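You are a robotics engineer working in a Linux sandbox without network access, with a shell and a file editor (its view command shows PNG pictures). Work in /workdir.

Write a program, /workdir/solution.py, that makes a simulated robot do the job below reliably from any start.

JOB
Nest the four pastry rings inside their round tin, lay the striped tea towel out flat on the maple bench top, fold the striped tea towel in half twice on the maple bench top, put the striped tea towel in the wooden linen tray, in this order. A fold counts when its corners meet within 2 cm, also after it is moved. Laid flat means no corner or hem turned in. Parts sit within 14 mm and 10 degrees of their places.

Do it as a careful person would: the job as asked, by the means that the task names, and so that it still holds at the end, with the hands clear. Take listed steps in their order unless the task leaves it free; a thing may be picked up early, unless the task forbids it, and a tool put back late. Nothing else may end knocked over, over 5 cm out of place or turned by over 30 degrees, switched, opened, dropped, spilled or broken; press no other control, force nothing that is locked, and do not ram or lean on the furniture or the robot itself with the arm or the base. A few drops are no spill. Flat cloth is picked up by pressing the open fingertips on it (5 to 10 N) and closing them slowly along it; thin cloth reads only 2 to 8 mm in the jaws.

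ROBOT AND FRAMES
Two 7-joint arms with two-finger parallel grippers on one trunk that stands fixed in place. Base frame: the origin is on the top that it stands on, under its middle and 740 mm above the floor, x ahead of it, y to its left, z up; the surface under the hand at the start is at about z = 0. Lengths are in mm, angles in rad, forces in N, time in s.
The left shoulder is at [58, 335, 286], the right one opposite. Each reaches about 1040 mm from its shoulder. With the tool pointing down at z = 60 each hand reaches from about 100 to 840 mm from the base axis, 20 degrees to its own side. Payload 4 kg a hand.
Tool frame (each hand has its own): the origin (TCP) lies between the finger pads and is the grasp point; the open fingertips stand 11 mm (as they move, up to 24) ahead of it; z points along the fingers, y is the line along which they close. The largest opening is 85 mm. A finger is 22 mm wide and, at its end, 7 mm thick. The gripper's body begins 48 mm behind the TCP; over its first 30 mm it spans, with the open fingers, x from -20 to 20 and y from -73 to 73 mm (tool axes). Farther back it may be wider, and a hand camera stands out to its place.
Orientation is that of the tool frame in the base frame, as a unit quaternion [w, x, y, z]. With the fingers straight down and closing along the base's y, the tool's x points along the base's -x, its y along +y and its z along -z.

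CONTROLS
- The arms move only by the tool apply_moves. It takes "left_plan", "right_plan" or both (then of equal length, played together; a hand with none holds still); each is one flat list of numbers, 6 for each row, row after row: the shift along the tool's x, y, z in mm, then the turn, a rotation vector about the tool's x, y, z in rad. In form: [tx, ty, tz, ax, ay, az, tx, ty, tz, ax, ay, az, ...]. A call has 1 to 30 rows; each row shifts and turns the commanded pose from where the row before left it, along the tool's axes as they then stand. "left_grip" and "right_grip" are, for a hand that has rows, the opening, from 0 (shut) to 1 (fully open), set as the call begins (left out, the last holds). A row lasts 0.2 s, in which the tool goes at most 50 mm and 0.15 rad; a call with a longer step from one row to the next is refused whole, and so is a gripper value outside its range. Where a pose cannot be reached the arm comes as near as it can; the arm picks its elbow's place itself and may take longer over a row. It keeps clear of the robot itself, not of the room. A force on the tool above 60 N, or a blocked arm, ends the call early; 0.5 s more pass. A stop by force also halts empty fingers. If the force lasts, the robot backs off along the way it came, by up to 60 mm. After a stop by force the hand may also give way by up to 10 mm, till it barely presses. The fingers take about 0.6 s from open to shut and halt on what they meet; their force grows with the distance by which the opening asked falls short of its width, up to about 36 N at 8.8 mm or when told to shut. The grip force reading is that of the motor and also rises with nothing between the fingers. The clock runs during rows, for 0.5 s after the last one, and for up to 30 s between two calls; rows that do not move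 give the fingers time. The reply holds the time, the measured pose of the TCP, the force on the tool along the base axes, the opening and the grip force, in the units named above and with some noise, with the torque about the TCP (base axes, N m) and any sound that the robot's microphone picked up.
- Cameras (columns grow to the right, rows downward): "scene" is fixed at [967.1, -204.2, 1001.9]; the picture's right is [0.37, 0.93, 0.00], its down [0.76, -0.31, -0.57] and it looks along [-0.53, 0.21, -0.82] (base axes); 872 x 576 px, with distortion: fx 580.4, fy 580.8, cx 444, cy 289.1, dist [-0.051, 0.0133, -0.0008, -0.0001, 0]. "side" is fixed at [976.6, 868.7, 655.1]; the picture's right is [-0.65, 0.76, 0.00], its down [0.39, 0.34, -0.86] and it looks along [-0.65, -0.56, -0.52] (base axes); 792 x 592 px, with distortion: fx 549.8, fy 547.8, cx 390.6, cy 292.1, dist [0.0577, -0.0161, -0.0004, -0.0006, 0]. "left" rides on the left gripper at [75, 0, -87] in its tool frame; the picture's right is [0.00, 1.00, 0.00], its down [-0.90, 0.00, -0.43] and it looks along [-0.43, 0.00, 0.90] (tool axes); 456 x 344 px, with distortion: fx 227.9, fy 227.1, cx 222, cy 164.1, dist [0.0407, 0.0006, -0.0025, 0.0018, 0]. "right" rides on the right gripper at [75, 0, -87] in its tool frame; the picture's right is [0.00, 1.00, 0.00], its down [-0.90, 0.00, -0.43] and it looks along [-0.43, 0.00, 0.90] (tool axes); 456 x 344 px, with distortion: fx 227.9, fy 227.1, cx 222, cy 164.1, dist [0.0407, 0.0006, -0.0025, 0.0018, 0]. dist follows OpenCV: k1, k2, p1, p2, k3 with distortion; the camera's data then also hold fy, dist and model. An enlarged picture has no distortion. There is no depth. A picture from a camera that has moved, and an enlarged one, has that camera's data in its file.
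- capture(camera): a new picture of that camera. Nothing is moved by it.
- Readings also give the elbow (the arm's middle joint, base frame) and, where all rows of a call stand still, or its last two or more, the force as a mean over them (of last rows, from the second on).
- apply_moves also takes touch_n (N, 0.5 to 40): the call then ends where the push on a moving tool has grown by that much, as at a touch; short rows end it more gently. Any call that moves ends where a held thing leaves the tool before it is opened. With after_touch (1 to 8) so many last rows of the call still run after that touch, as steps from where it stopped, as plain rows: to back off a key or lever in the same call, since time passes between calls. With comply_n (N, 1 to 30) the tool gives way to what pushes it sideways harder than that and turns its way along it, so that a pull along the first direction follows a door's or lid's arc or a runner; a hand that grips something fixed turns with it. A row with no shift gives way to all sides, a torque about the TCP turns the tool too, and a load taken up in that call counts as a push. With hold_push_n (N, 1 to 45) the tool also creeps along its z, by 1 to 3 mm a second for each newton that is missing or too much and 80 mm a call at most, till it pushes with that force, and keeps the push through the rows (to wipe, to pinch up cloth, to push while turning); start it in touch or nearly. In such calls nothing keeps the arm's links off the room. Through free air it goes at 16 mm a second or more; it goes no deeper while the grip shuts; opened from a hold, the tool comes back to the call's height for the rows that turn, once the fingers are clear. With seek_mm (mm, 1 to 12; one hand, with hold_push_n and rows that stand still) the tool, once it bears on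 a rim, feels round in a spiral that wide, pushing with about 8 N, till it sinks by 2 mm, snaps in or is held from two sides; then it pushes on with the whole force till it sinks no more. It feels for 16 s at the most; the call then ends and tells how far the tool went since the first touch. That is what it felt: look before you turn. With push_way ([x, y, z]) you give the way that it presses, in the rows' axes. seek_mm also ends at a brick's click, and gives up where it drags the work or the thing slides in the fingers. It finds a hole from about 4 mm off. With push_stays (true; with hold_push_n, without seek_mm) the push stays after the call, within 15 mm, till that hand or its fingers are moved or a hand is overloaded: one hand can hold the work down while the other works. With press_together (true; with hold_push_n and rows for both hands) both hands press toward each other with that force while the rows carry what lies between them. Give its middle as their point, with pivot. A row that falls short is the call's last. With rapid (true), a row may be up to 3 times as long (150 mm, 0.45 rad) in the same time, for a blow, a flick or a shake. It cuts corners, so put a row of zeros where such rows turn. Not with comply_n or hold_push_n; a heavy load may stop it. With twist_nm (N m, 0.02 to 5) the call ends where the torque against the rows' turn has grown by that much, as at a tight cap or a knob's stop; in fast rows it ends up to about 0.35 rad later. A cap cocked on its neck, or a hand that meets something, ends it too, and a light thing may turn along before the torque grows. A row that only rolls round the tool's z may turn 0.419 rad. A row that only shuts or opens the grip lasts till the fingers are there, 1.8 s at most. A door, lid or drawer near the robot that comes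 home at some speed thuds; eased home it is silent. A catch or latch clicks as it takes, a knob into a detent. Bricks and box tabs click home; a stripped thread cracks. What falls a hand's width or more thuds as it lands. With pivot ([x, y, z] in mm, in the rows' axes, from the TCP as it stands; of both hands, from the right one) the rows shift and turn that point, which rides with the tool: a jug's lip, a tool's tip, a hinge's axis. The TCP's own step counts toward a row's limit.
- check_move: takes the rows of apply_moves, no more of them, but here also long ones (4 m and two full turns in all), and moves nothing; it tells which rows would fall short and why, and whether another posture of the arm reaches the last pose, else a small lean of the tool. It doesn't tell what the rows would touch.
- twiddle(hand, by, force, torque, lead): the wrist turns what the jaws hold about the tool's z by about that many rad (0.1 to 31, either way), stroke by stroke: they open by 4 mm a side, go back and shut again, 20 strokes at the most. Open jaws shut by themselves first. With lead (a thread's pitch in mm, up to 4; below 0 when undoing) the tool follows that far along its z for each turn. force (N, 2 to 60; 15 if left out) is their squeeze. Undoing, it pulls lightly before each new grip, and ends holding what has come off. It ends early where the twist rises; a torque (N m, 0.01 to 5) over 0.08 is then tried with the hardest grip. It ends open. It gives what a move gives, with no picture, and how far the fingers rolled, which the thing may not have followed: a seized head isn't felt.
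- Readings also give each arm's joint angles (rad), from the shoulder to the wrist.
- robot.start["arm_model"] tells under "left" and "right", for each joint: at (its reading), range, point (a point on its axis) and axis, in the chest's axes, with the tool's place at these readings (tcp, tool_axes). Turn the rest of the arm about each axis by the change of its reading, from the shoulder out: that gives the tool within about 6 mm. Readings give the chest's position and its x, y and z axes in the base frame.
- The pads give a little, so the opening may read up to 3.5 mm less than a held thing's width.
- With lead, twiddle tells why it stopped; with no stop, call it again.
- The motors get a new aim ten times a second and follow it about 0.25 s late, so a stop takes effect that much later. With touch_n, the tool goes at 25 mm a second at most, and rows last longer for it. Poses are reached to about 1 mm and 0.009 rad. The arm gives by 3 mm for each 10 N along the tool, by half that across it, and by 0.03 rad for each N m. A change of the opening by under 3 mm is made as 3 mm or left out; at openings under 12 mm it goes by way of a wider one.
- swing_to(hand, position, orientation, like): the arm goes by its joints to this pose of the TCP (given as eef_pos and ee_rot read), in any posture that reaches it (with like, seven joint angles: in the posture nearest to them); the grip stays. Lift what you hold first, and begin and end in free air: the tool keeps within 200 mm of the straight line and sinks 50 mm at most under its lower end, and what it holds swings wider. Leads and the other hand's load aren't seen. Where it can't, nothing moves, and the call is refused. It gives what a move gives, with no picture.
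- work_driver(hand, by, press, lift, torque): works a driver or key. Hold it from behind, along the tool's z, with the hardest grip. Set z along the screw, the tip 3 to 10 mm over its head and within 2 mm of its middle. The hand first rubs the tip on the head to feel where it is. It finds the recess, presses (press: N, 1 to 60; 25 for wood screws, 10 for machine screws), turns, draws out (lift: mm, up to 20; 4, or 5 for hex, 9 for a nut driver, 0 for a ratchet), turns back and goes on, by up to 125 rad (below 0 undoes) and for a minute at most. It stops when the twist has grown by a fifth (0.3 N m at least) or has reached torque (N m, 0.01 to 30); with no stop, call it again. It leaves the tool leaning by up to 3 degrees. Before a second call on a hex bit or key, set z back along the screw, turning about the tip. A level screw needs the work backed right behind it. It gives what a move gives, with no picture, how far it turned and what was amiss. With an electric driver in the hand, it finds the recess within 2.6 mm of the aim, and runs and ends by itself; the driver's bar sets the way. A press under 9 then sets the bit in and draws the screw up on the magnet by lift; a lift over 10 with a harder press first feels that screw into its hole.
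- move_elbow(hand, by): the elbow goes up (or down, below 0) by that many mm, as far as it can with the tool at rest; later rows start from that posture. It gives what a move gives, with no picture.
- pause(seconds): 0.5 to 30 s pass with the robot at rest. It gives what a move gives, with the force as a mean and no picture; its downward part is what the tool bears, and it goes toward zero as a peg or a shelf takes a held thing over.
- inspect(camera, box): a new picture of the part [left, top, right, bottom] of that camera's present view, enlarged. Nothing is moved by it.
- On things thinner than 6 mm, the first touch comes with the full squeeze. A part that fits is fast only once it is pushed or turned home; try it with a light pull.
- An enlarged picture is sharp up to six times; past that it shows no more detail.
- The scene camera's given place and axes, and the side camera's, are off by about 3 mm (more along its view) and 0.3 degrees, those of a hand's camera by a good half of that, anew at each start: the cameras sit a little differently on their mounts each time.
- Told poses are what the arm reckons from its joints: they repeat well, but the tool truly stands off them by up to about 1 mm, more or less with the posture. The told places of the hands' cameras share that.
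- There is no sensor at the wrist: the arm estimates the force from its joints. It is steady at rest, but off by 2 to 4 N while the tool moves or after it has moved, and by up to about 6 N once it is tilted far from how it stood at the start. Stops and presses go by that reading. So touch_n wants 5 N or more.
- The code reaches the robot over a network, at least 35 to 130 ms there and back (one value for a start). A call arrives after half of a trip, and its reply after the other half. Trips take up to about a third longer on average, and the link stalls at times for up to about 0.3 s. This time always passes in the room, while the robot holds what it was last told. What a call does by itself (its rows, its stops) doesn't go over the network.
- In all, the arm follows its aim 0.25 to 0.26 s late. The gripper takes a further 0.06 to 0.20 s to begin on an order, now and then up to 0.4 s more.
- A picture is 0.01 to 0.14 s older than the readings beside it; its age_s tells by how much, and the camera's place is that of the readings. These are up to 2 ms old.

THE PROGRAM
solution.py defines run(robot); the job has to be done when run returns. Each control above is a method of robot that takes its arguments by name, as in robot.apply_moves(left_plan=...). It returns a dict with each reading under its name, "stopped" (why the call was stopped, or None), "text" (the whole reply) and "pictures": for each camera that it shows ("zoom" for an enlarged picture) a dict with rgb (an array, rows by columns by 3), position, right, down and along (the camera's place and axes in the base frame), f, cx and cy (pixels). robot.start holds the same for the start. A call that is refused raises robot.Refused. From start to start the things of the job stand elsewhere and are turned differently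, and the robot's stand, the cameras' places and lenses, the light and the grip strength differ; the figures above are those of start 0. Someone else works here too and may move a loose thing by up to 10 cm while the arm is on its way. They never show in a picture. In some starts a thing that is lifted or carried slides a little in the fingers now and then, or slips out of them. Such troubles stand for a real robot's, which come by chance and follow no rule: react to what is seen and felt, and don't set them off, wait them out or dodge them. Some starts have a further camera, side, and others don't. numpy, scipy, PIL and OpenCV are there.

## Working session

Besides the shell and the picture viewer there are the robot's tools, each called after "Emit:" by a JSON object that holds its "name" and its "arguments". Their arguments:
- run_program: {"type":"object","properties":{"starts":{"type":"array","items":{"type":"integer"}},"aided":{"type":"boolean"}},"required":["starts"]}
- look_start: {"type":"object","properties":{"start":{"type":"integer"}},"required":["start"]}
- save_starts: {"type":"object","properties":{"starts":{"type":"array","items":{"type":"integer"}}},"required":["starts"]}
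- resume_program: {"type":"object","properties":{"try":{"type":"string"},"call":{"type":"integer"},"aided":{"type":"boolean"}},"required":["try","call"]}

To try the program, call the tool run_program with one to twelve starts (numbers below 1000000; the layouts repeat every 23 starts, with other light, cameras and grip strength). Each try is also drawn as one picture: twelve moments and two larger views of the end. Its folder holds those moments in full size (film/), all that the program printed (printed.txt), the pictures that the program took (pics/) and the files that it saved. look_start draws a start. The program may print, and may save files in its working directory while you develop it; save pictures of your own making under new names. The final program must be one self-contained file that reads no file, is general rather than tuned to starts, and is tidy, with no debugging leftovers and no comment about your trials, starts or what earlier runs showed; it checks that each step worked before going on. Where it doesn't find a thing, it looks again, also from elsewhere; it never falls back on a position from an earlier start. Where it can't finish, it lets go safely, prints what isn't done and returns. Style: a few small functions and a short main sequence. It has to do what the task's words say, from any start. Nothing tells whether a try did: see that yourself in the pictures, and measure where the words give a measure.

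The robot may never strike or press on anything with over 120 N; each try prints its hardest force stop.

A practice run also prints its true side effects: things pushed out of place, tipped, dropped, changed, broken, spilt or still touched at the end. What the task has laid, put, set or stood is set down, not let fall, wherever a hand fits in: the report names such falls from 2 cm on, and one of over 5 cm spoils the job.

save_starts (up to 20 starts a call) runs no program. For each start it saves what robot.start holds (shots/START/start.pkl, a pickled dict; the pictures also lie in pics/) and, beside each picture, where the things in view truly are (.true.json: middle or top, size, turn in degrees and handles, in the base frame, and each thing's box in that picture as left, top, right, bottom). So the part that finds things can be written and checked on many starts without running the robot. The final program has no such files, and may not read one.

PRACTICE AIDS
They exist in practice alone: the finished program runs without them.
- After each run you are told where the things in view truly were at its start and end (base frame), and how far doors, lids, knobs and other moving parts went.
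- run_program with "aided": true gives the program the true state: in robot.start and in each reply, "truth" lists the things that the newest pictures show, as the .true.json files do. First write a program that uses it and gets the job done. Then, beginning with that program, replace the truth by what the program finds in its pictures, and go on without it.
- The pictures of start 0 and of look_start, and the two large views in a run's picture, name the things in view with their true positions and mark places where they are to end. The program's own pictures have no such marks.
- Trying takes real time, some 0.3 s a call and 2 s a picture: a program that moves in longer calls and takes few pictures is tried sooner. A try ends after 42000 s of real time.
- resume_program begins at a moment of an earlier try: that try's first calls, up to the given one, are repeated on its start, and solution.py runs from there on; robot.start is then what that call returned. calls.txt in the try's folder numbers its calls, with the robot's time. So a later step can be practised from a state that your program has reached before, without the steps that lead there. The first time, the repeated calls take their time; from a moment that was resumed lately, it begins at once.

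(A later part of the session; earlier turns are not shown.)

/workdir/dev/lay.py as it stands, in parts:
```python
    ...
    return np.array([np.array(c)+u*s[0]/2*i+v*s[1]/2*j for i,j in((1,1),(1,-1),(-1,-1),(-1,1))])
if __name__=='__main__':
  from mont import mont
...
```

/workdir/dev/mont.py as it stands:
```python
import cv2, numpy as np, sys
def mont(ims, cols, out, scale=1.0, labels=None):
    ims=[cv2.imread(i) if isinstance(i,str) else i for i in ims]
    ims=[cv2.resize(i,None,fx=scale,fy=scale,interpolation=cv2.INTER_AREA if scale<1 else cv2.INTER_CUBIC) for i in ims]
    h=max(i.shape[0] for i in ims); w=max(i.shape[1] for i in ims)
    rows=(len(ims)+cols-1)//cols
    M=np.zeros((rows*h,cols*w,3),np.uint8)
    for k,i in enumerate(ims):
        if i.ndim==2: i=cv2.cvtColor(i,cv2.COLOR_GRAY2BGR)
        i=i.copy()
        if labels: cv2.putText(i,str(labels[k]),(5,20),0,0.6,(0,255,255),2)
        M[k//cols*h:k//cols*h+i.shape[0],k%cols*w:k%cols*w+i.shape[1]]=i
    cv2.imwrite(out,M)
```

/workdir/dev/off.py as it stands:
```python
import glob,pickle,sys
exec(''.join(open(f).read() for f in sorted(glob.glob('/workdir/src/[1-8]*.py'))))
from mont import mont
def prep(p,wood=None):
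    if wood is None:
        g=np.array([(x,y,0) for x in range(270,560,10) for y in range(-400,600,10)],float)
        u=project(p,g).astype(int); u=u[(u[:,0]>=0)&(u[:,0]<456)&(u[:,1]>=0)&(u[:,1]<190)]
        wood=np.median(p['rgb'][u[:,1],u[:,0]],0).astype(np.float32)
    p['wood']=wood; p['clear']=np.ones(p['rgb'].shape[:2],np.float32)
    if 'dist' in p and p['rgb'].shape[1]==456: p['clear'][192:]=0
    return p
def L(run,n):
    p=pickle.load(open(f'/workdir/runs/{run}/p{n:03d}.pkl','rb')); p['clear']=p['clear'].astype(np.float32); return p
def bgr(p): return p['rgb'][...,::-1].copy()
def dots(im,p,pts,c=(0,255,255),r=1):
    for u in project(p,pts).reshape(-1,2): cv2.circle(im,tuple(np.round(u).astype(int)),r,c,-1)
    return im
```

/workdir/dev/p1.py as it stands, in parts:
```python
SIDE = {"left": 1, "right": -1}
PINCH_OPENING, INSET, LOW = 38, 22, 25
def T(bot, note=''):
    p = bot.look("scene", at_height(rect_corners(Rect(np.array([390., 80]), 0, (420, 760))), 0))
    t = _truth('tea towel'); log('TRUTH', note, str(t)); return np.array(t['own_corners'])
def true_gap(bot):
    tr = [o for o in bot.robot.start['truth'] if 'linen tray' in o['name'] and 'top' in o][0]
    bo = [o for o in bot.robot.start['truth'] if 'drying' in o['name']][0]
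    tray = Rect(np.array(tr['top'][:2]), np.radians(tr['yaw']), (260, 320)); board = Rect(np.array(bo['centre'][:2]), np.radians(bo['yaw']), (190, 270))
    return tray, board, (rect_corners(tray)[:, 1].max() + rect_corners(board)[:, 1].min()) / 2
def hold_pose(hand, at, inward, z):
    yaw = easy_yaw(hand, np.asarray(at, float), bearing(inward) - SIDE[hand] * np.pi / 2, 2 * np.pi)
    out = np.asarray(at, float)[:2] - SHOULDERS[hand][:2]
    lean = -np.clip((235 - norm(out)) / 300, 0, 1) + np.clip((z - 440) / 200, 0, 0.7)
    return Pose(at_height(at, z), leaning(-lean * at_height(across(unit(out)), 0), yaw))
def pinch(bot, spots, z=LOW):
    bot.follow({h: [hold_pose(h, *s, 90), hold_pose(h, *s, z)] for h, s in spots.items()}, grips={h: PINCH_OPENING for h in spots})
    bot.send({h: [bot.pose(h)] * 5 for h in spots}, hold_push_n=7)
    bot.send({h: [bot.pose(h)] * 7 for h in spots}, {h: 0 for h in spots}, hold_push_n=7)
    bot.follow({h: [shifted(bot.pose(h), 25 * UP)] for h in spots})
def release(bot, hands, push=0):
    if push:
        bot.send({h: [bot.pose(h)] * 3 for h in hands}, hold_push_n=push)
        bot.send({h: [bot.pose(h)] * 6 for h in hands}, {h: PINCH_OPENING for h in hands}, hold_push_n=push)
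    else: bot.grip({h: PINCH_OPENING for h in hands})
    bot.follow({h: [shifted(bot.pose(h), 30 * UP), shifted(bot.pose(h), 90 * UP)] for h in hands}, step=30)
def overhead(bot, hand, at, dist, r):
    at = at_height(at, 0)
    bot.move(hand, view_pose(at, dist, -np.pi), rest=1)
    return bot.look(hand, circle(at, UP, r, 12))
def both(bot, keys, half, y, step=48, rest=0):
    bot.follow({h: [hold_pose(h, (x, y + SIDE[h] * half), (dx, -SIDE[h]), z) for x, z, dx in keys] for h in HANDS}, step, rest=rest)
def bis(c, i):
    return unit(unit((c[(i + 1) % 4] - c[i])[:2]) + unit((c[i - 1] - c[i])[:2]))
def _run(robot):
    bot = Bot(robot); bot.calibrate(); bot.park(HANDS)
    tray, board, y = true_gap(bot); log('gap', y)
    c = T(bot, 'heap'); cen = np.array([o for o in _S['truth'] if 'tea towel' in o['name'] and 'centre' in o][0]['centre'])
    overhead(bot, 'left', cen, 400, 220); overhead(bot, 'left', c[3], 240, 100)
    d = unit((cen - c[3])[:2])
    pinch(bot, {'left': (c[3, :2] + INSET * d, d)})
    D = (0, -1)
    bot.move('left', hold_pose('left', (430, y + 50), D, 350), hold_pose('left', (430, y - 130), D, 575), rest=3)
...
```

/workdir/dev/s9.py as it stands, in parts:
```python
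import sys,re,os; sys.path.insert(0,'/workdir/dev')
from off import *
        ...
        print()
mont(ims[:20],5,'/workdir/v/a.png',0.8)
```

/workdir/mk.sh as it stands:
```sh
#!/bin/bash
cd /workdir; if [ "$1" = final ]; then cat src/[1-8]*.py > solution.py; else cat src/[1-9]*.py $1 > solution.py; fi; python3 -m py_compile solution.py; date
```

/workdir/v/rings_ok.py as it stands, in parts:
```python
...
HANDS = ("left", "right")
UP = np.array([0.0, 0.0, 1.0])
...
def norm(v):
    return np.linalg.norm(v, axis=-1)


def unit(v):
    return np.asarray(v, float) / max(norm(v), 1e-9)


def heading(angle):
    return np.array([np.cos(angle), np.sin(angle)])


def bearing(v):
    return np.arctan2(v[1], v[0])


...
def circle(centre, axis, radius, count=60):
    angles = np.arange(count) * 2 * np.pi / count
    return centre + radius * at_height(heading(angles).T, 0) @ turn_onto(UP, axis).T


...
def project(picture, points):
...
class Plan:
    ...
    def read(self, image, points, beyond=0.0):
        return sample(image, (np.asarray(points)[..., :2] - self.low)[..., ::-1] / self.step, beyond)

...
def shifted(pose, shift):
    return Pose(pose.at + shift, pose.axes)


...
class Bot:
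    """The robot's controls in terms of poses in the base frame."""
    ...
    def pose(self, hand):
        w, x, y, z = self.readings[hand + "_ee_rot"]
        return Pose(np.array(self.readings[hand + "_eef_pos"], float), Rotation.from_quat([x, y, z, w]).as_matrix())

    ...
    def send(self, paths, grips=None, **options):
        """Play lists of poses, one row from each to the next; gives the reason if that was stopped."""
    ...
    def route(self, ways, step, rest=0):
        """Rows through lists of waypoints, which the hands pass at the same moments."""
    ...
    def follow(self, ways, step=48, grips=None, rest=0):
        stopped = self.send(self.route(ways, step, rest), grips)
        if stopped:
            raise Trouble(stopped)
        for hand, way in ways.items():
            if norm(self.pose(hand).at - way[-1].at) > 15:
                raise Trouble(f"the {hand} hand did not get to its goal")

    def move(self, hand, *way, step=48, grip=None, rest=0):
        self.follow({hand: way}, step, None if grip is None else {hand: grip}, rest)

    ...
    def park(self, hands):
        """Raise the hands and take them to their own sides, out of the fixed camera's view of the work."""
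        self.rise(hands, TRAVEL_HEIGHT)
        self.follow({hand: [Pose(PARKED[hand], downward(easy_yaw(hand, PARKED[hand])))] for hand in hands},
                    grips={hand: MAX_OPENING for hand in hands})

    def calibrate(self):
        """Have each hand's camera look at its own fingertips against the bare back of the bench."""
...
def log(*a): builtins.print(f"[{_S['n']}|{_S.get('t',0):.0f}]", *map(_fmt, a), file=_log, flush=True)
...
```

Emit:
{"name": "run_program", "arguments": {"starts": [0,3,5,12,16], "aided": true}}

```text
start 0: the program ran to its end; ended at 104 s after 55 calls; force stops 0; side effects: striped towel is still touched; picture: runs/013_start0/film.png
truly, at the start (base frame, mm): shallow round tin middle [479.0, 573.0, 17.0], turned -174.0 degrees; red pastry ring middle [385.0, 536.0, 24.0], turned 173.0 degrees; yellow pastry ring middle [321.0, 442.0, 24.0], turned -51.0 degrees; green pastry ring middle [510.0, 436.0, 24.0], turned 55.0 degrees; blue pastry ring middle [417.0, 372.0, 21.0], turned 25.0 degrees; striped tea towel middle [318.0, 198.0, 26.0], its own corners [[311.0, 229.0, 1.0], [217.0, 121.0, 1.0], [327.0, 126.0, 35.0], [450.0, 309.0, 1.0]], 20% lying open; maple bench top top [182.0, 130.0, 0.0], turned 90.0 degrees; wooden linen tray top [341.0, -292.0, 6.0], turned 97.0 degrees; long drying board middle [372.0, 478.0, 5.0], turned 96.0 degrees; wooden linen tray middle [341.0, -292.0, 15.0], turned 97.0 degrees
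truly, at the end (base frame, mm): shallow round tin middle [479.0, 573.0, 17.0], turned -174.0 degrees; red pastry ring middle [385.0, 536.0, 24.0], turned 173.0 degrees; yellow pastry ring middle [321.0, 442.0, 24.0], turned -51.0 degrees; green pastry ring middle [510.0, 436.0, 24.0], turned 55.0 degrees; blue pastry ring middle [417.0, 372.0, 21.0], turned 25.0 degrees; striped tea towel middle [517.0, 72.0, 6.0], its own corners [[406.0, 129.0, 1.0], [415.0, -131.0, 11.0], [411.0, -78.0, 13.0], [554.0, 342.0, 2.0]], 43% lying open; maple bench top top [182.0, 130.0, 0.0], turned 90.0 degrees; wooden linen tray top [341.0, -292.0, 6.0], turned 97.0 degrees; wooden linen tray middle [341.0, -292.0, 15.0], turned 97.0 degrees; long drying board middle [372.0, 478.0, 5.0], turned 96.0 degrees
<run_path>.Trouble: stopped in row 1 (left hand): the held thing left the tool; the commanded pose is now the measured o

start 3: the program ran to its end; ended at 73 s after 45 calls; force stops 0; side effects: none; picture: runs/013_start3/film.png
truly, at the start (base frame, mm): shallow round tin middle [533.0, 329.0, 17.0], turned 106.0 degrees; red pastry ring middle [485.0, 396.0, 24.0], turned -169.0 degrees; yellow pastry ring middle [331.0, 336.0, 24.0], turned -83.0 degrees; green pastry ring middle [509.0, 477.0, 24.0], turned 119.0 degrees; blue pastry ring middle [433.0, 296.0, 22.0], turned -126.0 degrees; striped tea towel middle [380.0, 98.0, 22.0], its own corners [[372.0, 127.0, 1.0], [280.0, 16.0, 1.0], [387.0, 29.0, 32.0], [499.0, 230.0, 2.0]], 21% lying open; maple bench top top [182.0, 30.0, 0.0], turned 90.0 degrees; wooden linen tray top [332.0, -360.0, 6.0], turned 77.0 degrees; long drying board middle [419.0, 397.0, 5.0], turned 97.0 degrees
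truly, at the end (base frame, mm): shallow round tin middle [533.0, 329.0, 17.0], turned 106.0 degrees; red pastry ring middle [485.0, 396.0, 24.0], turned -169.0 degrees; yellow pastry ring middle [331.0, 336.0, 24.0], turned -83.0 degrees; green pastry ring middle [509.0, 477.0, 24.0], turned 119.0 degrees; blue pastry ring middle [433.0, 296.0, 22.0], turned -126.0 degrees; striped tea towel middle [510.0, 2.0, 9.0], its own corners [[482.0, 2.0, 1.0], [361.0, -223.0, 3.0], [552.0, -158.0, 2.0], [548.0, 271.0, 1.0]], 42% lying open; maple bench top top [182.0, 30.0, 0.0], turned 90.0 degrees; wooden linen tray top [332.0, -360.0, 6.0], turned 77.0 degrees; long drying board middle [419.0, 397.0, 5.0], turned 97.0 degrees; wooden linen tray middle [332.0, -360.0, 15.0], turned 77.0 degrees
truly, parts that move: cream bakery box right lid wing turns from 90 (shut) to 0 (open) degrees: 0 at the start, 0 to 0 on the way, 0 at the end; cream bakery box right back ear turns from 90 (shut) to 0 (open) degrees: 0 at the start, 0 to 0 on the way, 0 at the end; cream bakery box lid flap turns from 90 (shut) to 0 (open) degrees: 0 at the start, 0 to 0 on the way, 0 at the end; cream bakery box lid turns from 90 (shut) to 0 (open) degrees: 0 at the start, 0 to 0 on the way, 0 at the end; small pan clasp turns from 0 (shut) to 90 (open) degrees: 90 at the start, 90 to 90 on the way, 90 at the end; cream bakery box right side turns from 90 (shut) to 0 (open) degrees: 0 at the start, 0 to 0 on the way, 0 at the end; cream bakery box right front ear turns from 90 (shut) to 0 (open) degrees: -0 at the start, -0 to -0 on the way, -0 at the end; cream bakery box front wall turns from 90 (shut) to 0 (open) degrees: -0 at the start, -0 to -0 on the way, -0 at the end
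<run_path>.Trouble: the left hand did not get to its goal

start 5: the program ran to its end; ended at 106 s after 56 calls; force stops 0; side effects: striped towel is still touched; picture: runs/013_start5/film.png
truly, at the start (base frame, mm): shallow round tin middle [483.0, 432.0, 17.0], turned -108.0 degrees; red pastry ring middle [486.0, 353.0, 24.0], turned 164.0 degrees; yellow pastry ring middle [341.0, 401.0, 24.0], turned 30.0 degrees; green pastry ring middle [360.0, 476.0, 24.0], turned 65.0 degrees; blue pastry ring middle [407.0, 302.0, 20.0], turned 65.0 degrees; striped tea towel middle [395.0, 109.0, 22.0], its own corners [[381.0, 131.0, 1.0], [287.0, 35.0, 1.0], [411.0, 46.0, 33.0], [539.0, 222.0, 2.0]], 22% lying open; maple bench top top [182.0, 80.0, 0.0], turned 90.0 degrees; wooden linen tray top [371.0, -344.0, 6.0], turned 90.0 degrees; long drying board middle [418.0, 418.0, 5.0], turned 91.0 degrees; wooden linen tray middle [371.0, -344.0, 15.0], turned 90.0 degrees
truly, at the end (base frame, mm): shallow round tin middle [483.0, 432.0, 17.0], turned -108.0 degrees; red pastry ring middle [486.0, 353.0, 24.0], turned 164.0 degrees; yellow pastry ring middle [341.0, 401.0, 24.0], turned 30.0 degrees; green pastry ring middle [360.0, 476.0, 24.0], turned 65.0 degrees; blue pastry ring middle [407.0, 302.0, 20.0], turned 65.0 degrees; striped tea towel middle [384.0, 258.0, 59.0], its own corners [[325.0, 159.0, 1.0], [227.0, 348.0, 2.0], [324.0, 253.0, 3.0], [540.0, 324.0, 2.0]], 24% lying open; maple bench top top [182.0, 80.0, 0.0], turned 90.0 degrees; wooden linen tray top [371.0, -344.0, 6.0], turned 90.0 degrees; long drying board middle [418.0, 418.0, 5.0], turned 91.0 degrees; wooden linen tray middle [371.0, -344.0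, 15.0], turned 90.0 degrees
<run_path>.Trouble: stopped in row 7 (right hand): the held thing left the tool; the commanded pose is now the measured

start 12: the program ran to its end; ended at 64 s after 40 calls; force stops 0; side effects: striped towel is still touched; picture: runs/013_start12/film.png
truly, at the start (base frame, mm): shallow round tin middle [507.0, 499.0, 17.0], turned 167.0 degrees; red pastry ring middle [395.0, 593.0, 24.0], turned -105.0 degrees; yellow pastry ring middle [402.0, 321.0, 14.0], turned 134.0 degrees; green pastry ring middle [335.0, 591.0, 24.0], turned -87.0 degrees; blue pastry ring middle [368.0, 463.0, 24.0], turned -122.0 degrees; striped tea towel middle [374.0, 87.0, 19.0], its own corners [[369.0, 123.0, 1.0], [308.0, -17.0, 1.0], [396.0, 31.0, 22.0], [478.0, 233.0, 2.0]], 20% lying open; maple bench top top [182.0, 130.0, 0.0], turned 90.0 degrees; wooden linen tray top [331.0, -299.0, 6.0], turned 89.0 degrees; long drying board middle [402.0, 500.0, 5.0], turned 90.0 degrees; wooden linen tray middle [331.0, -299.0, 15.0], turned 89.0 degrees
truly, at the end (base frame, mm): shallow round tin middle [507.0, 499.0, 17.0], turned 167.0 degrees; red pastry ring middle [395.0, 593.0, 24.0], turned -105.0 degrees; yellow pastry ring middle [402.0, 321.0, 14.0], turned 134.0 degrees; green pastry ring middle [335.0, 591.0, 24.0], turned -87.0 degrees; blue pastry ring middle [368.0, 463.0, 24.0], turned -122.0 degrees; striped tea towel middle [372.0, 106.0, 7.0], its own corners [[558.0, 230.0, 1.0], [323.0, -113.0, 11.0], [517.0, -2.0, 1.0], [291.0, 347.0, 34.0]], 56% lying open; maple bench top top [182.0, 130.0, 0.0], turned 90.0 degrees; wooden linen tray top [331.0, -299.0, 6.0], turned 89.0 degrees; long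 drying board middle [402.0, 500.0, 5.0], turned 90.0 degrees; wooden linen tray middle [331.0, -299.0, 15.0], turned 89.0 degrees; cream bakery box right lid wing middle [305.0, 262.0, -308.0], turned to 0.0 degrees (shut 90.0, open 0.0); cream bakery box lid flap middle [212.0, 348.0, -308.0], turned to 0.0 degrees (shut 90.0, open 0.0); cream bakery box lid middle [212.0, 260.0, -308.0], turned to 0.0 degrees (shut 90.0, open 0.0); cream bakery box right front ear middle [315.0, -32.0, -308.0], turned to -0.0 degrees (shut 90.0, open 0.0); cream bakery box right side middle [315.0, 68.0, -308.0], turned to 0.0 degrees (shut 90.0, open 0.0); cream bakery box right back ear middle [315.0, 166.0, -308.0], turned to 0.0 degrees (shut 90.0, open 0.0)
truly, parts that move: cream bakery box right back ear turns from 90 (shut) to 0 (open) degrees: 0 at the start, 0 to 0 on the way, 0 at the end; cream bakery box right lid wing turns from 90 (shut) to 0 (open) degrees: 0 at the start, 0 to 0 on the way, 0 at the end; cream bakery box right side turns from 90 (shut) to 0 (open) degrees: 0 at the start, 0 to 0 on the way, 0 at the end; cream bakery box lid turns from 90 (shut) to 0 (open) degrees: 0 at the start, 0 to 0 on the way, 0 at the end; cream bakery box back wall turns from 90 (shut) to 0 (open) degrees: -0 at the start, -0 to -0 on the way, -0 at the end; cream bakery box lid flap turns from 90 (shut) to 0 (open) degrees: 0 at the start, 0 to 0 on the way, 0 at the end; cream bakery box right front ear turns from 90 (shut) to 0 (open) degrees: -0 at the start, -0 to -0 on the way, -0 at the end; cream bakery box front wall turns from 90 (shut) to 0 (open) degrees: -0 at the start, -0 to -0 on the way, -0 at the end
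<run_path>.Trouble: stopped in row 1 (right hand): the held thing left the tool; the commanded pose is now the measured

start 16: the program ran to its end; ended at 107 s after 56 calls; force stops 0; side effects: striped towel is still touched; picture: runs/013_start16/film.png
truly, at the start (base frame, mm): shallow round tin middle [441.0, 631.0, 17.0], turned -177.0 degrees; red pastry ring middle [464.0, 482.0, 24.0], turned 76.0 degrees; yellow pastry ring middle [342.0, 415.0, 20.0], turned 106.0 degrees; green pastry ring middle [294.0, 567.0, 24.0], turned -79.0 degrees; blue pastry ring middle [395.0, 489.0, 24.0], turned -79.0 degrees; striped tea towel middle [323.0, 188.0, 23.0], its own corners [[332.0, 223.0, 1.0], [259.0, 82.0, 2.0], [349.0, 130.0, 31.0], [436.0, 328.0, 2.0]], 20% lying open; maple bench top top [182.0, 180.0, 0.0], turned 90.0 degrees; wooden linen tray top [360.0, -210.0, 6.0], turned 102.0 degrees; long drying board middle [391.0, 537.0, 5.0], turned 101.0 degrees; wooden linen tray middle [360.0, -210.0, 15.0], turned 102.0 degrees
truly, at the end (base frame, mm): shallow round tin middle [441.0, 631.0, 17.0], turned -177.0 degrees; red pastry ring middle [464.0, 482.0, 24.0], turned 76.0 degrees; yellow pastry ring middle [339.0, 402.0, 14.0], turned 92.0 degrees; green pastry ring middle [294.0, 567.0, 24.0], turned -79.0 degrees; blue pastry ring middle [395.0, 489.0, 24.0], turned -79.0 degrees; striped tea towel middle [454.0, -9.0, 64.0], its own corners [[617.0, -51.0, 13.0], [455.0, -33.0, 249.0], [340.0, -28.0, 17.0], [490.0, 85.0, 1.0]], 19% lying open; maple bench top top [182.0, 180.0, 0.0], turned 90.0 degrees; wooden linen tray top [360.0, -210.0, 6.0], turned 102.0 degrees; long drying board middle [391.0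, 537.0, 5.0], turned 101.0 degrees; wooden linen tray middle [360.0, -210.0, 15.0], turned 102.0 degrees
truly, parts that move: cream bakery box right lid wing turns from 90 (shut) to 0 (open) degrees: 0 at the start, 0 to 0 on the way, 0 at the end; cream bakery box right back ear turns from 90 (shut) to 0 (open) degrees: 0 at the start, 0 to 0 on the way, 0 at the end; cream bakery box lid turns from 90 (shut) to 0 (open) degrees: 0 at the start, 0 to 0 on the way, 0 at the end; cream bakery box right side turns from 90 (shut) to 0 (open) degrees: 0 at the start, 0 to 0 on the way, 0 at the end; cream bakery box lid flap turns from 90 (shut) to 0 (open) degrees: 0 at the start, 0 to 0 on the way, 0 at the end; cream bakery box back wall turns from 90 (shut) to 0 (open) degrees: -0 at the start, -0 to -0 on the way, -0 at the end; cream bakery box right front ear turns from 90 (shut) to 0 (open) degrees: -0 at the start, -0 to -0 on the way, -0 at the end; cream bakery box front wall turns from 90 (shut) to 0 (open) degrees: -0 at the start, -0 to -0 on the way, -0 at the end
<run_path>.Trouble: stopped in row 10 (left hand): the held thing left the tool; the commanded pose is now the measured
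```

```bash
cd /workdir; for s in 0 12 3; do echo == $s; cut -c1-260 runs/013_start$s/log.txt | grep -v "^ \|Traceback" | sed 's/"*.own_corners.://; s/, .top_z.*lies_open.//' ; done
```

```text
== 0
[1|5]    mv l[280, 330, 221] F[-1, 1, 0] w85.3/0.0 r[240, -140, 201] F[0, 2, 0] w85.3/0.1 24
[3|5] < mount_error [-1.1, 0.5, 0.4]
[5|5] < mount_error [0.0, 0.5, 1.3]
[6|9]    mv l[301, 639, 329] F[0, -1, 0] w85.3/0.2 r[300, -438, 402] F[-1, 0, 1] w85.3/0.0 8
[6|9] gap 112.97
[8|9] TRUTH heap {'top_z': 70.0,  [[311.0, 229.0, 1.0], [217.0, 121.0, 1.0], [327.0, 126.0, 35.0], [450.0, 309.0, 1.0]], 'lies_open': 0.2}
[9|13]    mv l[318, 199, 304] F[0, 0, 0] w85.3/0.0 11
[11|15]    mv l[420, 309, 148] F[0, 0, 0] w85.3/0.0 6
[13|18]    mv l[432, 295, 26] F[0, -2, 0] w37.5/0.1 9
[14|19]    mv l[433, 295, 24] F[0, 0, 6] w38.1/0.3 4
[15|26]    mv l[434, 294, 25] F[1, 0, 7] w2.7/14.0 6
[16|27]    mv l[432, 295, 47] F[0, 0, -1] w2.7/13.8 1
[17|31]    mv l[431, -19, 575] F[0, 0, -2] w2.7/13.9 17
[18|31] TRUTH hang {'top_z': 575.0,  [[498.0, 24.0, 310.0], [468.0, -22.0, 38.0], [403.0, -50.0, 119.0], [447.0, -28.0, 545.0]], 'lies_open': 0.12}
[19|35]    mv l[430, 343, 240] F[0, 0, -1] w2.7/13.7 12
[20|35] TRUTH tail {'top_z': 228.0,  [[497.0, 258.0, 1.0], [487.0, 1.0, 3.0], [365.0, 77.0, 2.0], [430.0, 346.0, 205.0]], 'lies_open': 0.28}
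[21|38]    mv r[460, 0, 166] F[0, 0, 1] w85.3/0.0 12
[23|40]    mv r[484, 23, 26] F[-1, -1, 0] w37.5/0.1 4
[24|41]    mv r[484, 24, 24] F[-3, 0, 8] w38.1/0.8 4
[25|44]    mv r[485, 25, 27] F[-1, 2, 7] w3.5/35.7 6
[26|45]    mv r[484, 23, 48] F[-1, 0, -1] w2.7/36.0 1
[27|48]    mv l[480, 333, 330] F[0, -1, 0] w2.7/13.0 r[479, -147, 330] F[-1, 2, 0] w2.7/35.3 10
[28|48] TRUTH diag {'top_z': 325.0,  [[525.0, 150.0, 97.0], [483.0, -147.0, 305.0], [464.0, -4.0, 35.0], [480.0, 336.0, 294.0]], 'lies_open': 0.2}
[29|50]    mv l[289, 332, 70] F[0, 0, 0] w2.7/13.6 r[291, -147, 70] F[0, 2, 0] w2.7/35.3 10
[30|50] TRUTH apexes {'top_z': 65.0,  [[492.0, 135.0, 7.0], [295.0, -148.0, 46.0], [370.0, -45.0, 1.0], [289.0, 336.0, 34.0]], 'lies_open': 0.44}
[31|52]    mv r[290, -87, 30] F[0, -2, 2] w2.7/35.6 2
[32|53]    mv r[289, -87, 30] F[-1, -2, 2] w38.1/0.2 1
[33|54]    mv r[290, -88, 120] F[-1, -1, 0] w38.1/0.1 3
[34|54] TRUTH released {'top_z': 57.0,  [[492.0, 137.0, 7.0], [271.0, -112.0, 1.0], [372.0, -41.0, 1.0], [289.0, 336.0, 34.0]], 'lies_open': 0.45}
[35|56]    mv r[346, -40, 169] F[0, 0, 1] w38.1/0.0 3
[37|59]    mv r[350, -36, 25] F[-1, 0, 0] w38.1/0.1 12
[38|60]    mv r[350, -36, 24] F[-2, 0, 7] w38.3/0.8 4
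[39|67]    mv r[351, -35, 26] F[0, 0, 7] w2.4/9.5 6
[40|68]    mv r[350, -37, 48] F[0, 1, 0] w2.4/9.0 1
[41|72]    mv l[400, 318, 370] F[0, -1, -2] w2.7/13.5 r[400, -92, 371] F[0, 2, 0] w2.4/9.4 17
[42|72] TRUTH edge {'top_z': 364.0,  [[456.0, 111.0, 172.0], [363.0, -135.0, 215.0], [402.0, -72.0, 175.0], [400.0, 321.0, 334.0]], 'lies_open': 0.22}
[43|78]    mv l[561, 320, 28] F[-1, -2, 1] w2.7/13.4 r[562, -92, 28] F[-1, 3, 1] w2.4/9.4 22
[44|79]    mv l[561, 320, 27] F[-1, 0, 1] w37.5/0.0 r[562, -92, 27] F[-1, 0, 0] w38.3/0.0 1
[45|81]    mv l[562, 320, 117] F[1, 2, 0] w37.5/0.1 r[562, -92, 117] F[0, 0, -1] w38.3/0.1 4
[46|82]    mv l[561, 320, 120] F[0, 0, -1] w37.5/0.0 r[562, -92, 120] F[-1, 1, 0] w38.3/0.1 1
[47|86]    mv l[301, 641, 329] F[1, 0, 0] w84.8/0.0 r[299, -440, 399] F[0, 0, -1] w85.3/0.2 12
[48|86] TRUTH laid1 {'top_z': 37.0,  [[413.0, 126.0, 1.0], [425.0, -124.0, 9.0], [390.0, -73.0, 1.0], [553.0, 342.0, 2.0]], 'lies_open': 0.43}
[49|90]    mv l[459, 69, 387] F[1, 0, 0] w84.8/0.1 14
[51|94]    mv l[301, 639, 330] F[0, 0, -1] w84.8/0.0 13
[52|99]    mv l[433, 121, 24] F[1, 0, -1] w38.3/0.0 r[411, -70, 25] F[0, 1, 1] w38.1/0.1 15
[53|100]    mv l[434, 121, 24] F[-1, 1, 8] w38.9/1.6 r[412, -70, 24] F[-1, 0, 6] w38.1/0.5 4
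[54|102]    mv l[435, 120, 25] F[0, 1, 7] w0.0/28.9 r[412, -71, 26] F[0, -2, 8] w1.6/35.9 6
[55|104]    mv l[433, 121, 46] F[0, 1, 0] w0.0/28.6 r[412, -71, 48] F[0, 1, 0] w1.6/36.1 1 stopped in row 1 (left hand): the held thing left the tool; the commanded pose is now the measured one
<run_path>.Trouble: stopped in row 1 (left hand): the held thing left the tool; the commanded pose is now the measured one

[55|104] real 1213.35
== 12
[1|5]    mv l[280, 329, 218] F[0, 0, 0] w85.1/0.0 r[240, -140, 200] F[2, 3, 2] w85.1/0.0 24
[3|5] < mount_error [3.2, -1.4, -2.2]
[5|5] < mount_error [0.0, 0.0, 0.0]
[6|8]    mv l[299, 642, 330] F[0, -1, 0] w85.1/0.0 r[299, -441, 400] F[0, 2, 0] w85.1/0.0 8
[6|8] gap 119.39
[8|8] TRUTH heap {'top_z': 55.0,  [[369.0, 123.0, 1.0], [308.0, -17.0, 1.0], [396.0, 31.0, 22.0], [478.0, 233.0, 2.0]], 'lies_open': 0.2}
[9|12]    mv l[374, 86, 305] F[-1, 2, 1] w85.1/0.0 13
[11|14]    mv l[449, 233, 149] F[0, -1, 1] w85.1/0.1 6
[13|16]    mv l[466, 215, 24] F[0, 0, 1] w37.6/0.1 7
[14|17]    mv l[466, 215, 24] F[-1, 1, 8] w38.0/0.5 4
[15|24]    mv l[466, 214, 25] F[1, -1, 6] w2.6/7.1 6
[16|24]    mv l[466, 215, 47] F[0, 1, -1] w2.6/6.6 1
[17|28]    mv l[428, -12, 574] F[0, 0, -2] w2.6/6.8 17
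[18|28] TRUTH hang {'top_z': 570.0,  [[472.0, 36.0, 296.0], [437.0, -1.0, 21.0], [413.0, -41.0, 110.0], [444.0, -15.0, 544.0]], 'lies_open': 0.13}
[19|32]    mv l[433, 349, 239] F[0, -2, 1] w2.6/6.9 12
[20|32] TRUTH tail {'top_z': 224.0,  [[486.0, 291.0, 1.0], [503.0, 18.0, 1.0], [387.0, 81.0, 1.0], [435.0, 356.0, 202.0]], 'lies_open': 0.27}
[21|35]    mv r[476, 18, 167] F[0, 1, 0] w85.1/0.0 13
[23|36]    mv r[498, 40, 26] F[1, 1, 2] w37.6/0.1 4
[24|38]    mv r[498, 40, 24] F[-1, 0, 7] w38.0/0.1 4
[25|44]    mv r[499, 42, 26] F[1, 1, 7] w2.3/7.8 6
[26|45]    mv r[498, 40, 47] F[0, 2, -2] w2.3/7.6 1
[27|48]    mv l[479, 340, 330] F[-1, 0, -1] w2.6/6.1 r[481, -140, 330] F[1, 1, 1] w2.3/6.9 11
[28|48] TRUTH diag {'top_z': 316.0,  [[506.0, 213.0, 48.0], [487.0, -144.0, 297.0], [476.0, -10.0, 49.0], [481.0, 347.0, 293.0]], 'lies_open': 0.35}
[29|51]    mv l[289, 338, 71] F[1, 1, 0] w2.6/7.0 r[289, -140, 70] F[3, 0, 1] w2.3/7.6 10
[30|51] TRUTH apexes {'top_z': 56.0,  [[556.0, 220.0, 1.0], [296.0, -145.0, 36.0], [512.0, -7.0, 1.0], [291.0, 346.0, 34.0]], 'lies_open': 0.57}
[31|52]    mv r[290, -80, 29] F[1, 0, 2] w2.3/7.4 2
[32|53]    mv r[290, -80, 30] F[2, 1, 1] w38.3/0.0 1
[33|54]    mv r[291, -80, 120] F[2, 1, -1] w38.3/0.0 3
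[34|54] TRUTH released {'top_z': 56.0,  [[556.0, 220.0, 1.0], [300.0, -104.0, 13.0], [512.0, -7.0, 1.0], [290.0, 346.0, 34.0]], 'lies_open': 0.56}
[35|56]    mv r[486, -6, 169] F[1, 0, 0] w38.3/0.1 6
[37|60]    mv r[490, -3, 24] F[2, 2, 0] w38.3/1.0 12
[38|61]    mv r[490, -2, 24] F[2, 0, 8] w38.9/0.0 4
[39|63]    mv r[490, -2, 26] F[0, 1, 6] w0.0/17.2 6
[40|64]    mv r[490, -3, 47] F[2, 2, 0] w0.0/17.1 1 stopped in row 1 (right hand): the held thing left the tool; the commanded pose is now the measured one
<run_path>.Trouble: stopped in row 1 (right hand): the held thing left the tool; the commanded pose is now the measured one

[40|64] real 861.70
== 3
[1|5]    mv l[280, 330, 219] F[0, 0, 1] w85.2/0.0 r[240, -140, 200] F[1, 0, 1] w85.2/0.0 24
[3|5] < mount_error [-0.1, -0.8, -0.3]
[5|5] < mount_error [0.6, 1.2, 1.6]
[6|8]    mv l[301, 641, 328] F[2, 0, 0] w85.2/0.2 r[300, -440, 401] F[0, 1, 0] w85.2/0.0 8
[6|8] gap 44.46
[8|8] TRUTH heap {'top_z': 58.0,  [[372.0, 127.0, 1.0], [280.0, 16.0, 1.0], [387.0, 29.0, 32.0], [499.0, 230.0, 2.0]], 'lies_open': 0.21}
[9|12]    mv l[378, 98, 304] F[0, -1, 0] w85.2/0.1 13
[11|13]    mv l[468, 231, 149] F[-1, -1, 0] w85.2/0.1 6
[13|16]    mv l[484, 212, 25] F[1, 0, -1] w37.9/0.0 8
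[14|17]    mv l[484, 213, 24] F[-1, 0, 7] w37.9/0.6 4
[15|24]    mv l[486, 213, 26] F[0, -1, 6] w2.4/15.5 6
[16|24]    mv l[485, 214, 46] F[0, -1, -2] w2.4/15.6 1
[17|28]    mv l[432, -84, 577] F[-1, -1, -2] w2.4/15.5 17
[18|28] TRUTH hang {'top_z': 577.0,  [[435.0, -30.0, 307.0], [460.0, -38.0, 39.0], [392.0, -125.0, 124.0], [447.0, -92.0, 537.0]], 'lies_open': 0.11}
[19|32]    mv l[430, 275, 240] F[1, 0, -2] w2.4/15.9 12
[20|32] TRUTH tail {'top_z': 227.0,  [[478.0, 263.0, 9.0], [478.0, -57.0, 5.0], [378.0, 129.0, 1.0], [425.0, 283.0, 198.0]], 'lies_open': 0.33}
[21|34]    mv r[452, -57, 168] F[0, 0, 0] w85.2/0.0 11
[23|36]    mv r[474, -35, 25] F[0, 0, 0] w38.4/0.3 4
[24|37]    mv r[474, -34, 24] F[0, 0, 8] w38.9/0.5 4
[25|40]    mv r[475, -34, 27] F[-1, 0, 7] w1.7/39.4 6
[26|41]    mv r[474, -35, 48] F[1, 0, 0] w1.2/39.2 1
[27|44]    mv l[480, 264, 331] F[0, -4, -2] w2.4/15.9 r[482, -215, 331] F[-1, 2, 0] w1.2/39.7 10
[28|44] TRUTH diag {'top_z': 317.0,  [[550.0, 65.0, 124.0], [528.0, -266.0, 240.0], [495.0, -37.0, 16.0], [475.0, 273.0, 288.0]], 'lies_open': 0.23}
[29|47]    mv l[289, 266, 71] F[1, -3, -1] w2.4/16.2 r[290, -216, 69] F[0, 3, 1] w1.2/40.6 10
[30|47] TRUTH apexes {'top_z': 61.0,  [[457.0, 80.0, 18.0], [372.0, -235.0, 1.0], [474.0, -44.0, 12.0], [284.0, 275.0, 29.0]], 'lies_open': 0.48}
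[31|48]    mv r[291, -156, 30] F[0, -1, 2] w1.2/40.0 2
[32|49]    mv r[291, -156, 30] F[0, 0, 0] w37.9/0.1 1
[33|50]    mv r[292, -156, 120] F[0, 0, 0] w37.9/0.1 3
[34|50] TRUTH released {'top_z': 58.0,  [[464.0, 97.0, 16.0], [360.0, -231.0, 4.0], [471.0, -31.0, 5.0], [284.0, 275.0, 28.0]], 'lies_open': 0.49}
[35|52]    mv r[444, -31, 168] F[-1, 0, 0] w37.9/0.1 6
[37|55]    mv r[450, -26, 26] F[2, 0, 3] w38.4/0.3 12
[38|56]    mv r[450, -26, 26] F[1, -1, 8] w38.4/1.0 4
[39|59]    mv r[452, -26, 28] F[2, -1, 7] w6.5/21.6 6
[40|60]    mv r[450, -26, 49] F[0, 1, 0] w6.0/20.5 1
[41|64]    mv l[402, 242, 371] F[1, -14, -2] w1.9/40.5 r[399, -153, 371] F[-1, 15, -1] w6.7/23.7 17
[42|64] TRUTH edge {'top_z': 376.0,  [[439.0, -16.0, 237.0], [379.0, -175.0, 143.0], [390.0, -154.0, 328.0], [398.0, 253.0, 329.0]], 'lies_open': 0.19}
[43|69]    mv l[561, 246, 28] F[0, -22, 1] w2.4/39.7 r[562, -156, 33] F[-4, 22, 6] w6.5/22.2 22
[44|72]    mv l[562, 237, 30] F[0, -1, -2] w37.9/0.0 r[560, -148, 37] F[0, 0, 0] w37.7/0.0 1 right hand out of reach, approached as far as the arm can: row 1 (row 1: the arm can't take that pose from this posture; short by 0.0 mm and 0.052 rad)
[45|73]    mv l[560, 259, 116] F[1, 0, -2] w37.9/0.0 r[564, -174, 118] F[0, -1, 0] w37.7/0.1 3
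<run_path>.Trouble: the left hand did not get to its goal

[45|73] real 960.63
```

```bash
cd /workdir; cat > dev/tm.py <<'EOF'
"""montage of logged pictures: tm.py out cols width run:n,n,n run:n ..."""
import sys,os; sys.path.insert(0,'/workdir/dev')
from off import *
def towel_truth(p):
    for o in p.get('truth') or []:
        if 'own_corners' in o: return np.array(o['own_corners'])
def show(run,n,w,mark=True):
    p=L(run,n); im=bgr(p); s=w/im.shape[1]
    im=cv2.resize(im,None,fx=s,fy=s,interpolation=cv2.INTER_AREA)
    c=towel_truth(p)
    if c is not None and mark:
        for i,u in enumerate(project(p,c)*s):
            u=tuple(np.clip(u,-999,2999).astype(int).tolist()); cv2.circle(im,u,2,(0,0,255),-1); cv2.putText(im,str(i),(u[0]+4,u[1]-4),0,0.45,(0,0,255),1)
    cv2.putText(im,f"{run.split('start')[1]}:{n}",(3,14),0,0.5,(0,255,255),1)
    return im
if __name__=='__main__':
    out,cols,w=sys.argv[1],int(sys.argv[2]),int(sys.argv[3]); ims=[]
    for a in sys.argv[4:]:
        run,ns=a.split(':')
        if ns in('scene','left','right','all'):
            ns=[int(f[1:-4]) for f in sorted(os.listdir('/workdir/runs/'+run)) if f.endswith('.pkl') and int(f[1:-4])>5 and ns in('all',L(run,int(f[1:-4]))['camera'])]
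        else: ns=[int(n) for n in ns.split(',')]
        ims+=[show(run,n,w) for n in ns]
    mont(ims,cols,'/workdir/v/'+out+'.png')
EOF
python3 dev/tm.py a 4 400 013_start0:20,28,30,34 013_start12:20,28,30,34 013_start3:20,28,30,34; python3 dev/tm.py b 3 480 013_start12:10,12,22 013_start0:12,22,36
```

```text
(no output)
```

View /workdir/v/a.png

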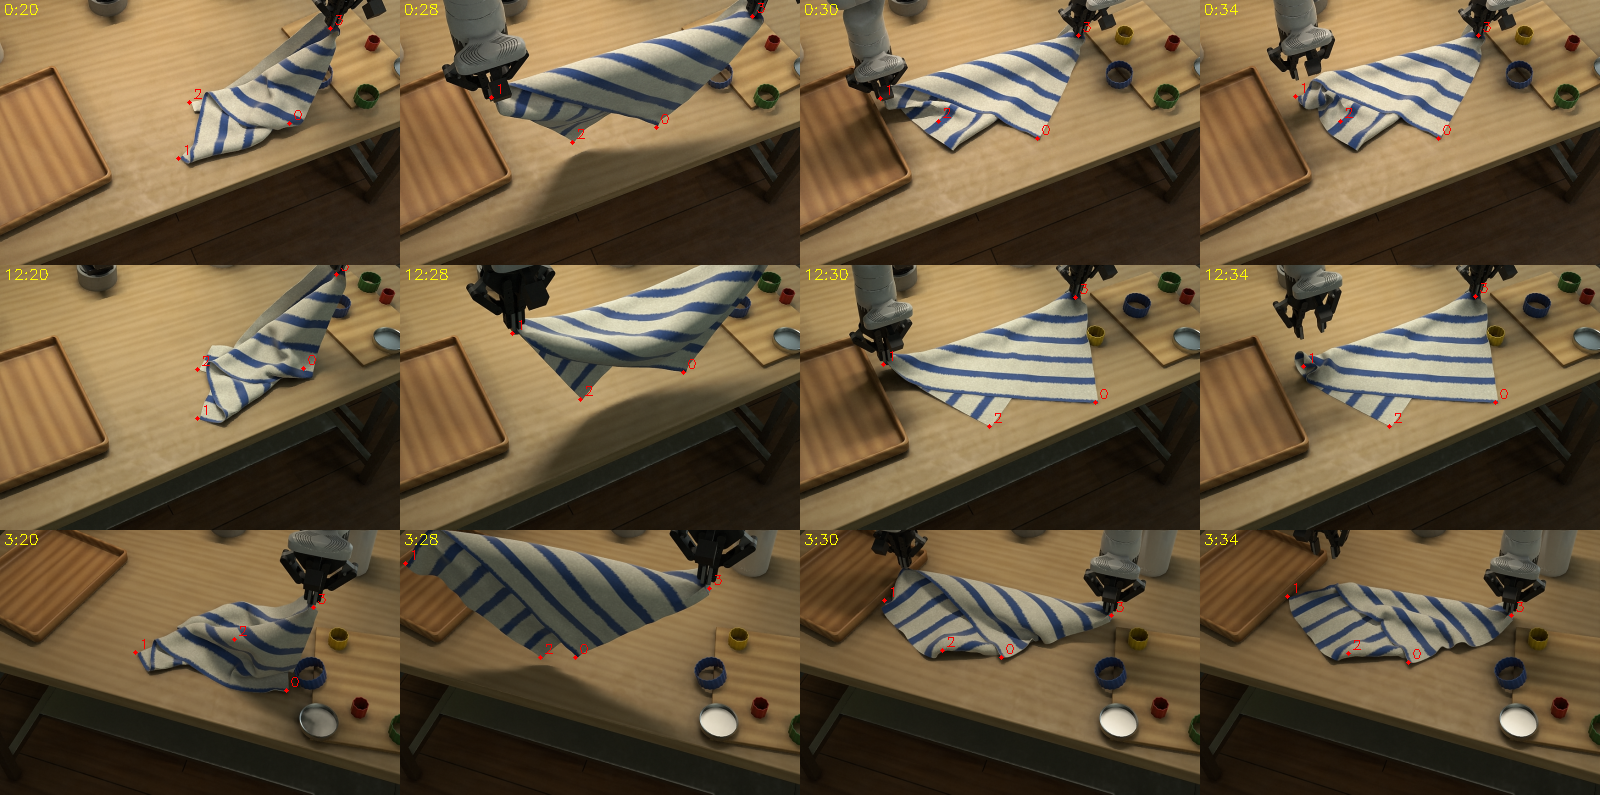

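View /workdir/v/b.png

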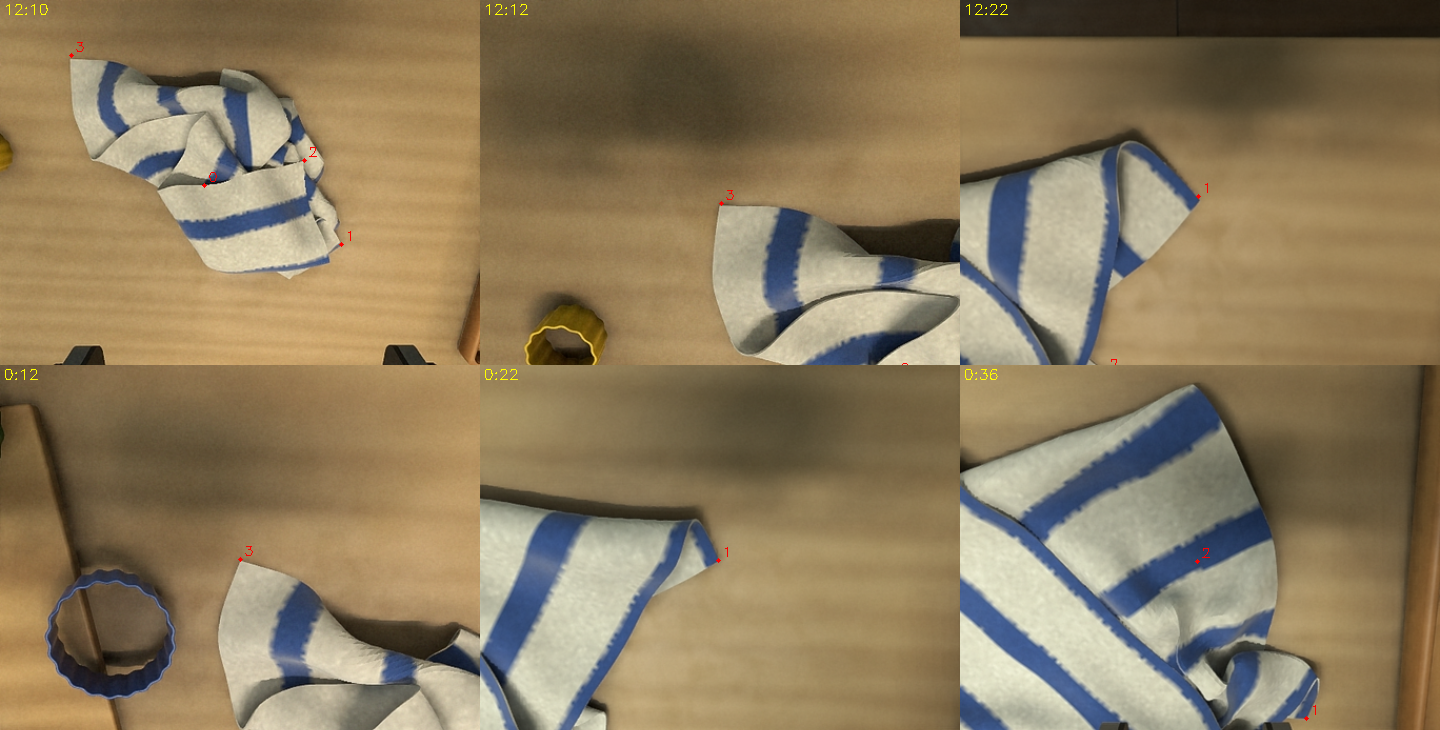

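```bash
cd /workdir; python3 - <<'EOF'
s=open('dev/p1.py').read()
head=s[:s.index('def _run(robot):')]
head=head.replace("PINCH_OPENING, INSET, LOW = 38, 22, 25","PINCH_OPENING, INSET, LOW = 38, 35, 25\nV = {'across': 0}")
head=head.replace("bearing(inward) - SIDE[hand] * np.pi / 2, 2 * np.pi)","bearing(inward) - ((hand == 'right') * np.pi if V['across'] else SIDE[hand] * np.pi / 2), 2 * np.pi)")
head=head.replace("bot.follow({h: [shifted(bot.pose(h), 25 * UP)] for h in spots})","bot.send(bot.route({h: [shifted(bot.pose(h), 25 * UP)] for h in spots}, 48))")
body='''
def stretch(bot, x, y, z, dx, most):
    half = min(norm(bot.pose('left').at - bot.pose('right').at) / 2, most / 2 - 40)
    both(bot, [(x, z, dx)], half, y)
    st = bot.send(bot.route({h: [hold_pose(h, (x, y + SIDE[h] * most / 2), (dx, -SIDE[h]), z)] for h in HANDS}, 3.5), touch_n=6)
    span = norm(bot.pose('left').at - bot.pose('right').at); log('SPAN', span, st)
    return span / 2 - (8 if st else 0)
def _run(robot):
    bot = Bot(robot); bot.calibrate(); bot.park(HANDS)
    tray, board, y = true_gap(bot); V['across'] = int(sum(robot.start['pictures']['scene']['position'])) % 2; log('gap', y, V)
    c = T(bot, 'heap'); cen = np.array([o for o in _S['truth'] if 'tea towel' in o['name'] and 'centre' in o][0]['centre'])
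    overhead(bot, 'left', cen, 400, 220)
    d = unit((cen - c[3])[:2])
    pinch(bot, {'left': (c[3, :2] + INSET * d, d)})
    D = (0, -1)
    bot.move('left', hold_pose('left', (420, y + 50), D, 350), hold_pose('left', (410, y - 130), D, 575), rest=3)
    bot.move('left', hold_pose('left', (400, y + 30), D, 420), hold_pose('left', (390, y + 230), D, 240), rest=1)
    c = T(bot, 'tail')
    overhead(bot, 'right', c[1], 260, 110)
    d = unit((np.array([390, y + 230]) - c[1, :2]))
    pinch(bot, {'right': (c[1, :2] + INSET * d, d)})
    half = stretch(bot, 500, y - 20, 350, 0, 500)
    both(bot, [(540, 350, 0)], half, y - 20, rest=4)
    T(bot, 'diag')
    both(bot, [(480, 270, 0), (390, 160, 0), (280, 70, 0)], half, y - 20, step=35, rest=1)
    bot.move('right', hold_pose('right', (260, y - 220), (0, 1), 40)); release(bot, ['right'])
    c = T(bot, 'released')
    overhead(bot, 'right', c[2] - [60, 0, 0], 340, 170)
    d = heading(np.radians(172))
    pinch(bot, {'right': (c[2, :2] + INSET * d, d)})
    half = stretch(bot, 400, y, 370, -1, 440)
    both(bot, [(250, 370, -1)], half, y, rest=4)
    T(bot, 'edge')
    both(bot, [(290, 290, -1), (400, 150, -1), (500, 50, -1), (545, LOW + 2, -1)], half, y, step=35)
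    release(bot, HANDS); bot.park(HANDS)
    c = T(bot, 'laid1')
    overhead(bot, 'left', c.mean(0), 480, 300); bot.park(['left'])
    near = np.argsort(c[:, 0])[:2]; l, r = near[np.argsort(-c[near, 1])]
    pinch(bot, {h: (c[i, :2] + INSET * bis(c, i), bis(c, i)) for h, i in (('left', l), ('right', r))})
    half = stretch(bot, 450, y, 370, 1, 440)
    both(bot, [(620, 370, 1)], half, y, rest=2)
    both(bot, [(590, 200, 1), (450, 60, 1), (285, LOW + 2, 1)], half, y, step=35)
    release(bot, HANDS, push=4); bot.park(HANDS)
    c = T(bot, 'laid2')
    overhead(bot, 'left', c.mean(0), 480, 300)
'''
open('dev/p2.py','w').write(head+body)
EOF
sed -i "s/t = _truth('tea towel'); log('TRUTH', note, str(t))/t = _truth('tea towel'); log('TRUTH', note, str(np.array(t['own_corners']).astype(int).tolist()).replace(' ', ''), t['lies_open'], t['top_z'])/" dev/p2.py
./mk.sh dev/p2.py
```

```text
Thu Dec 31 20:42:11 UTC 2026
```

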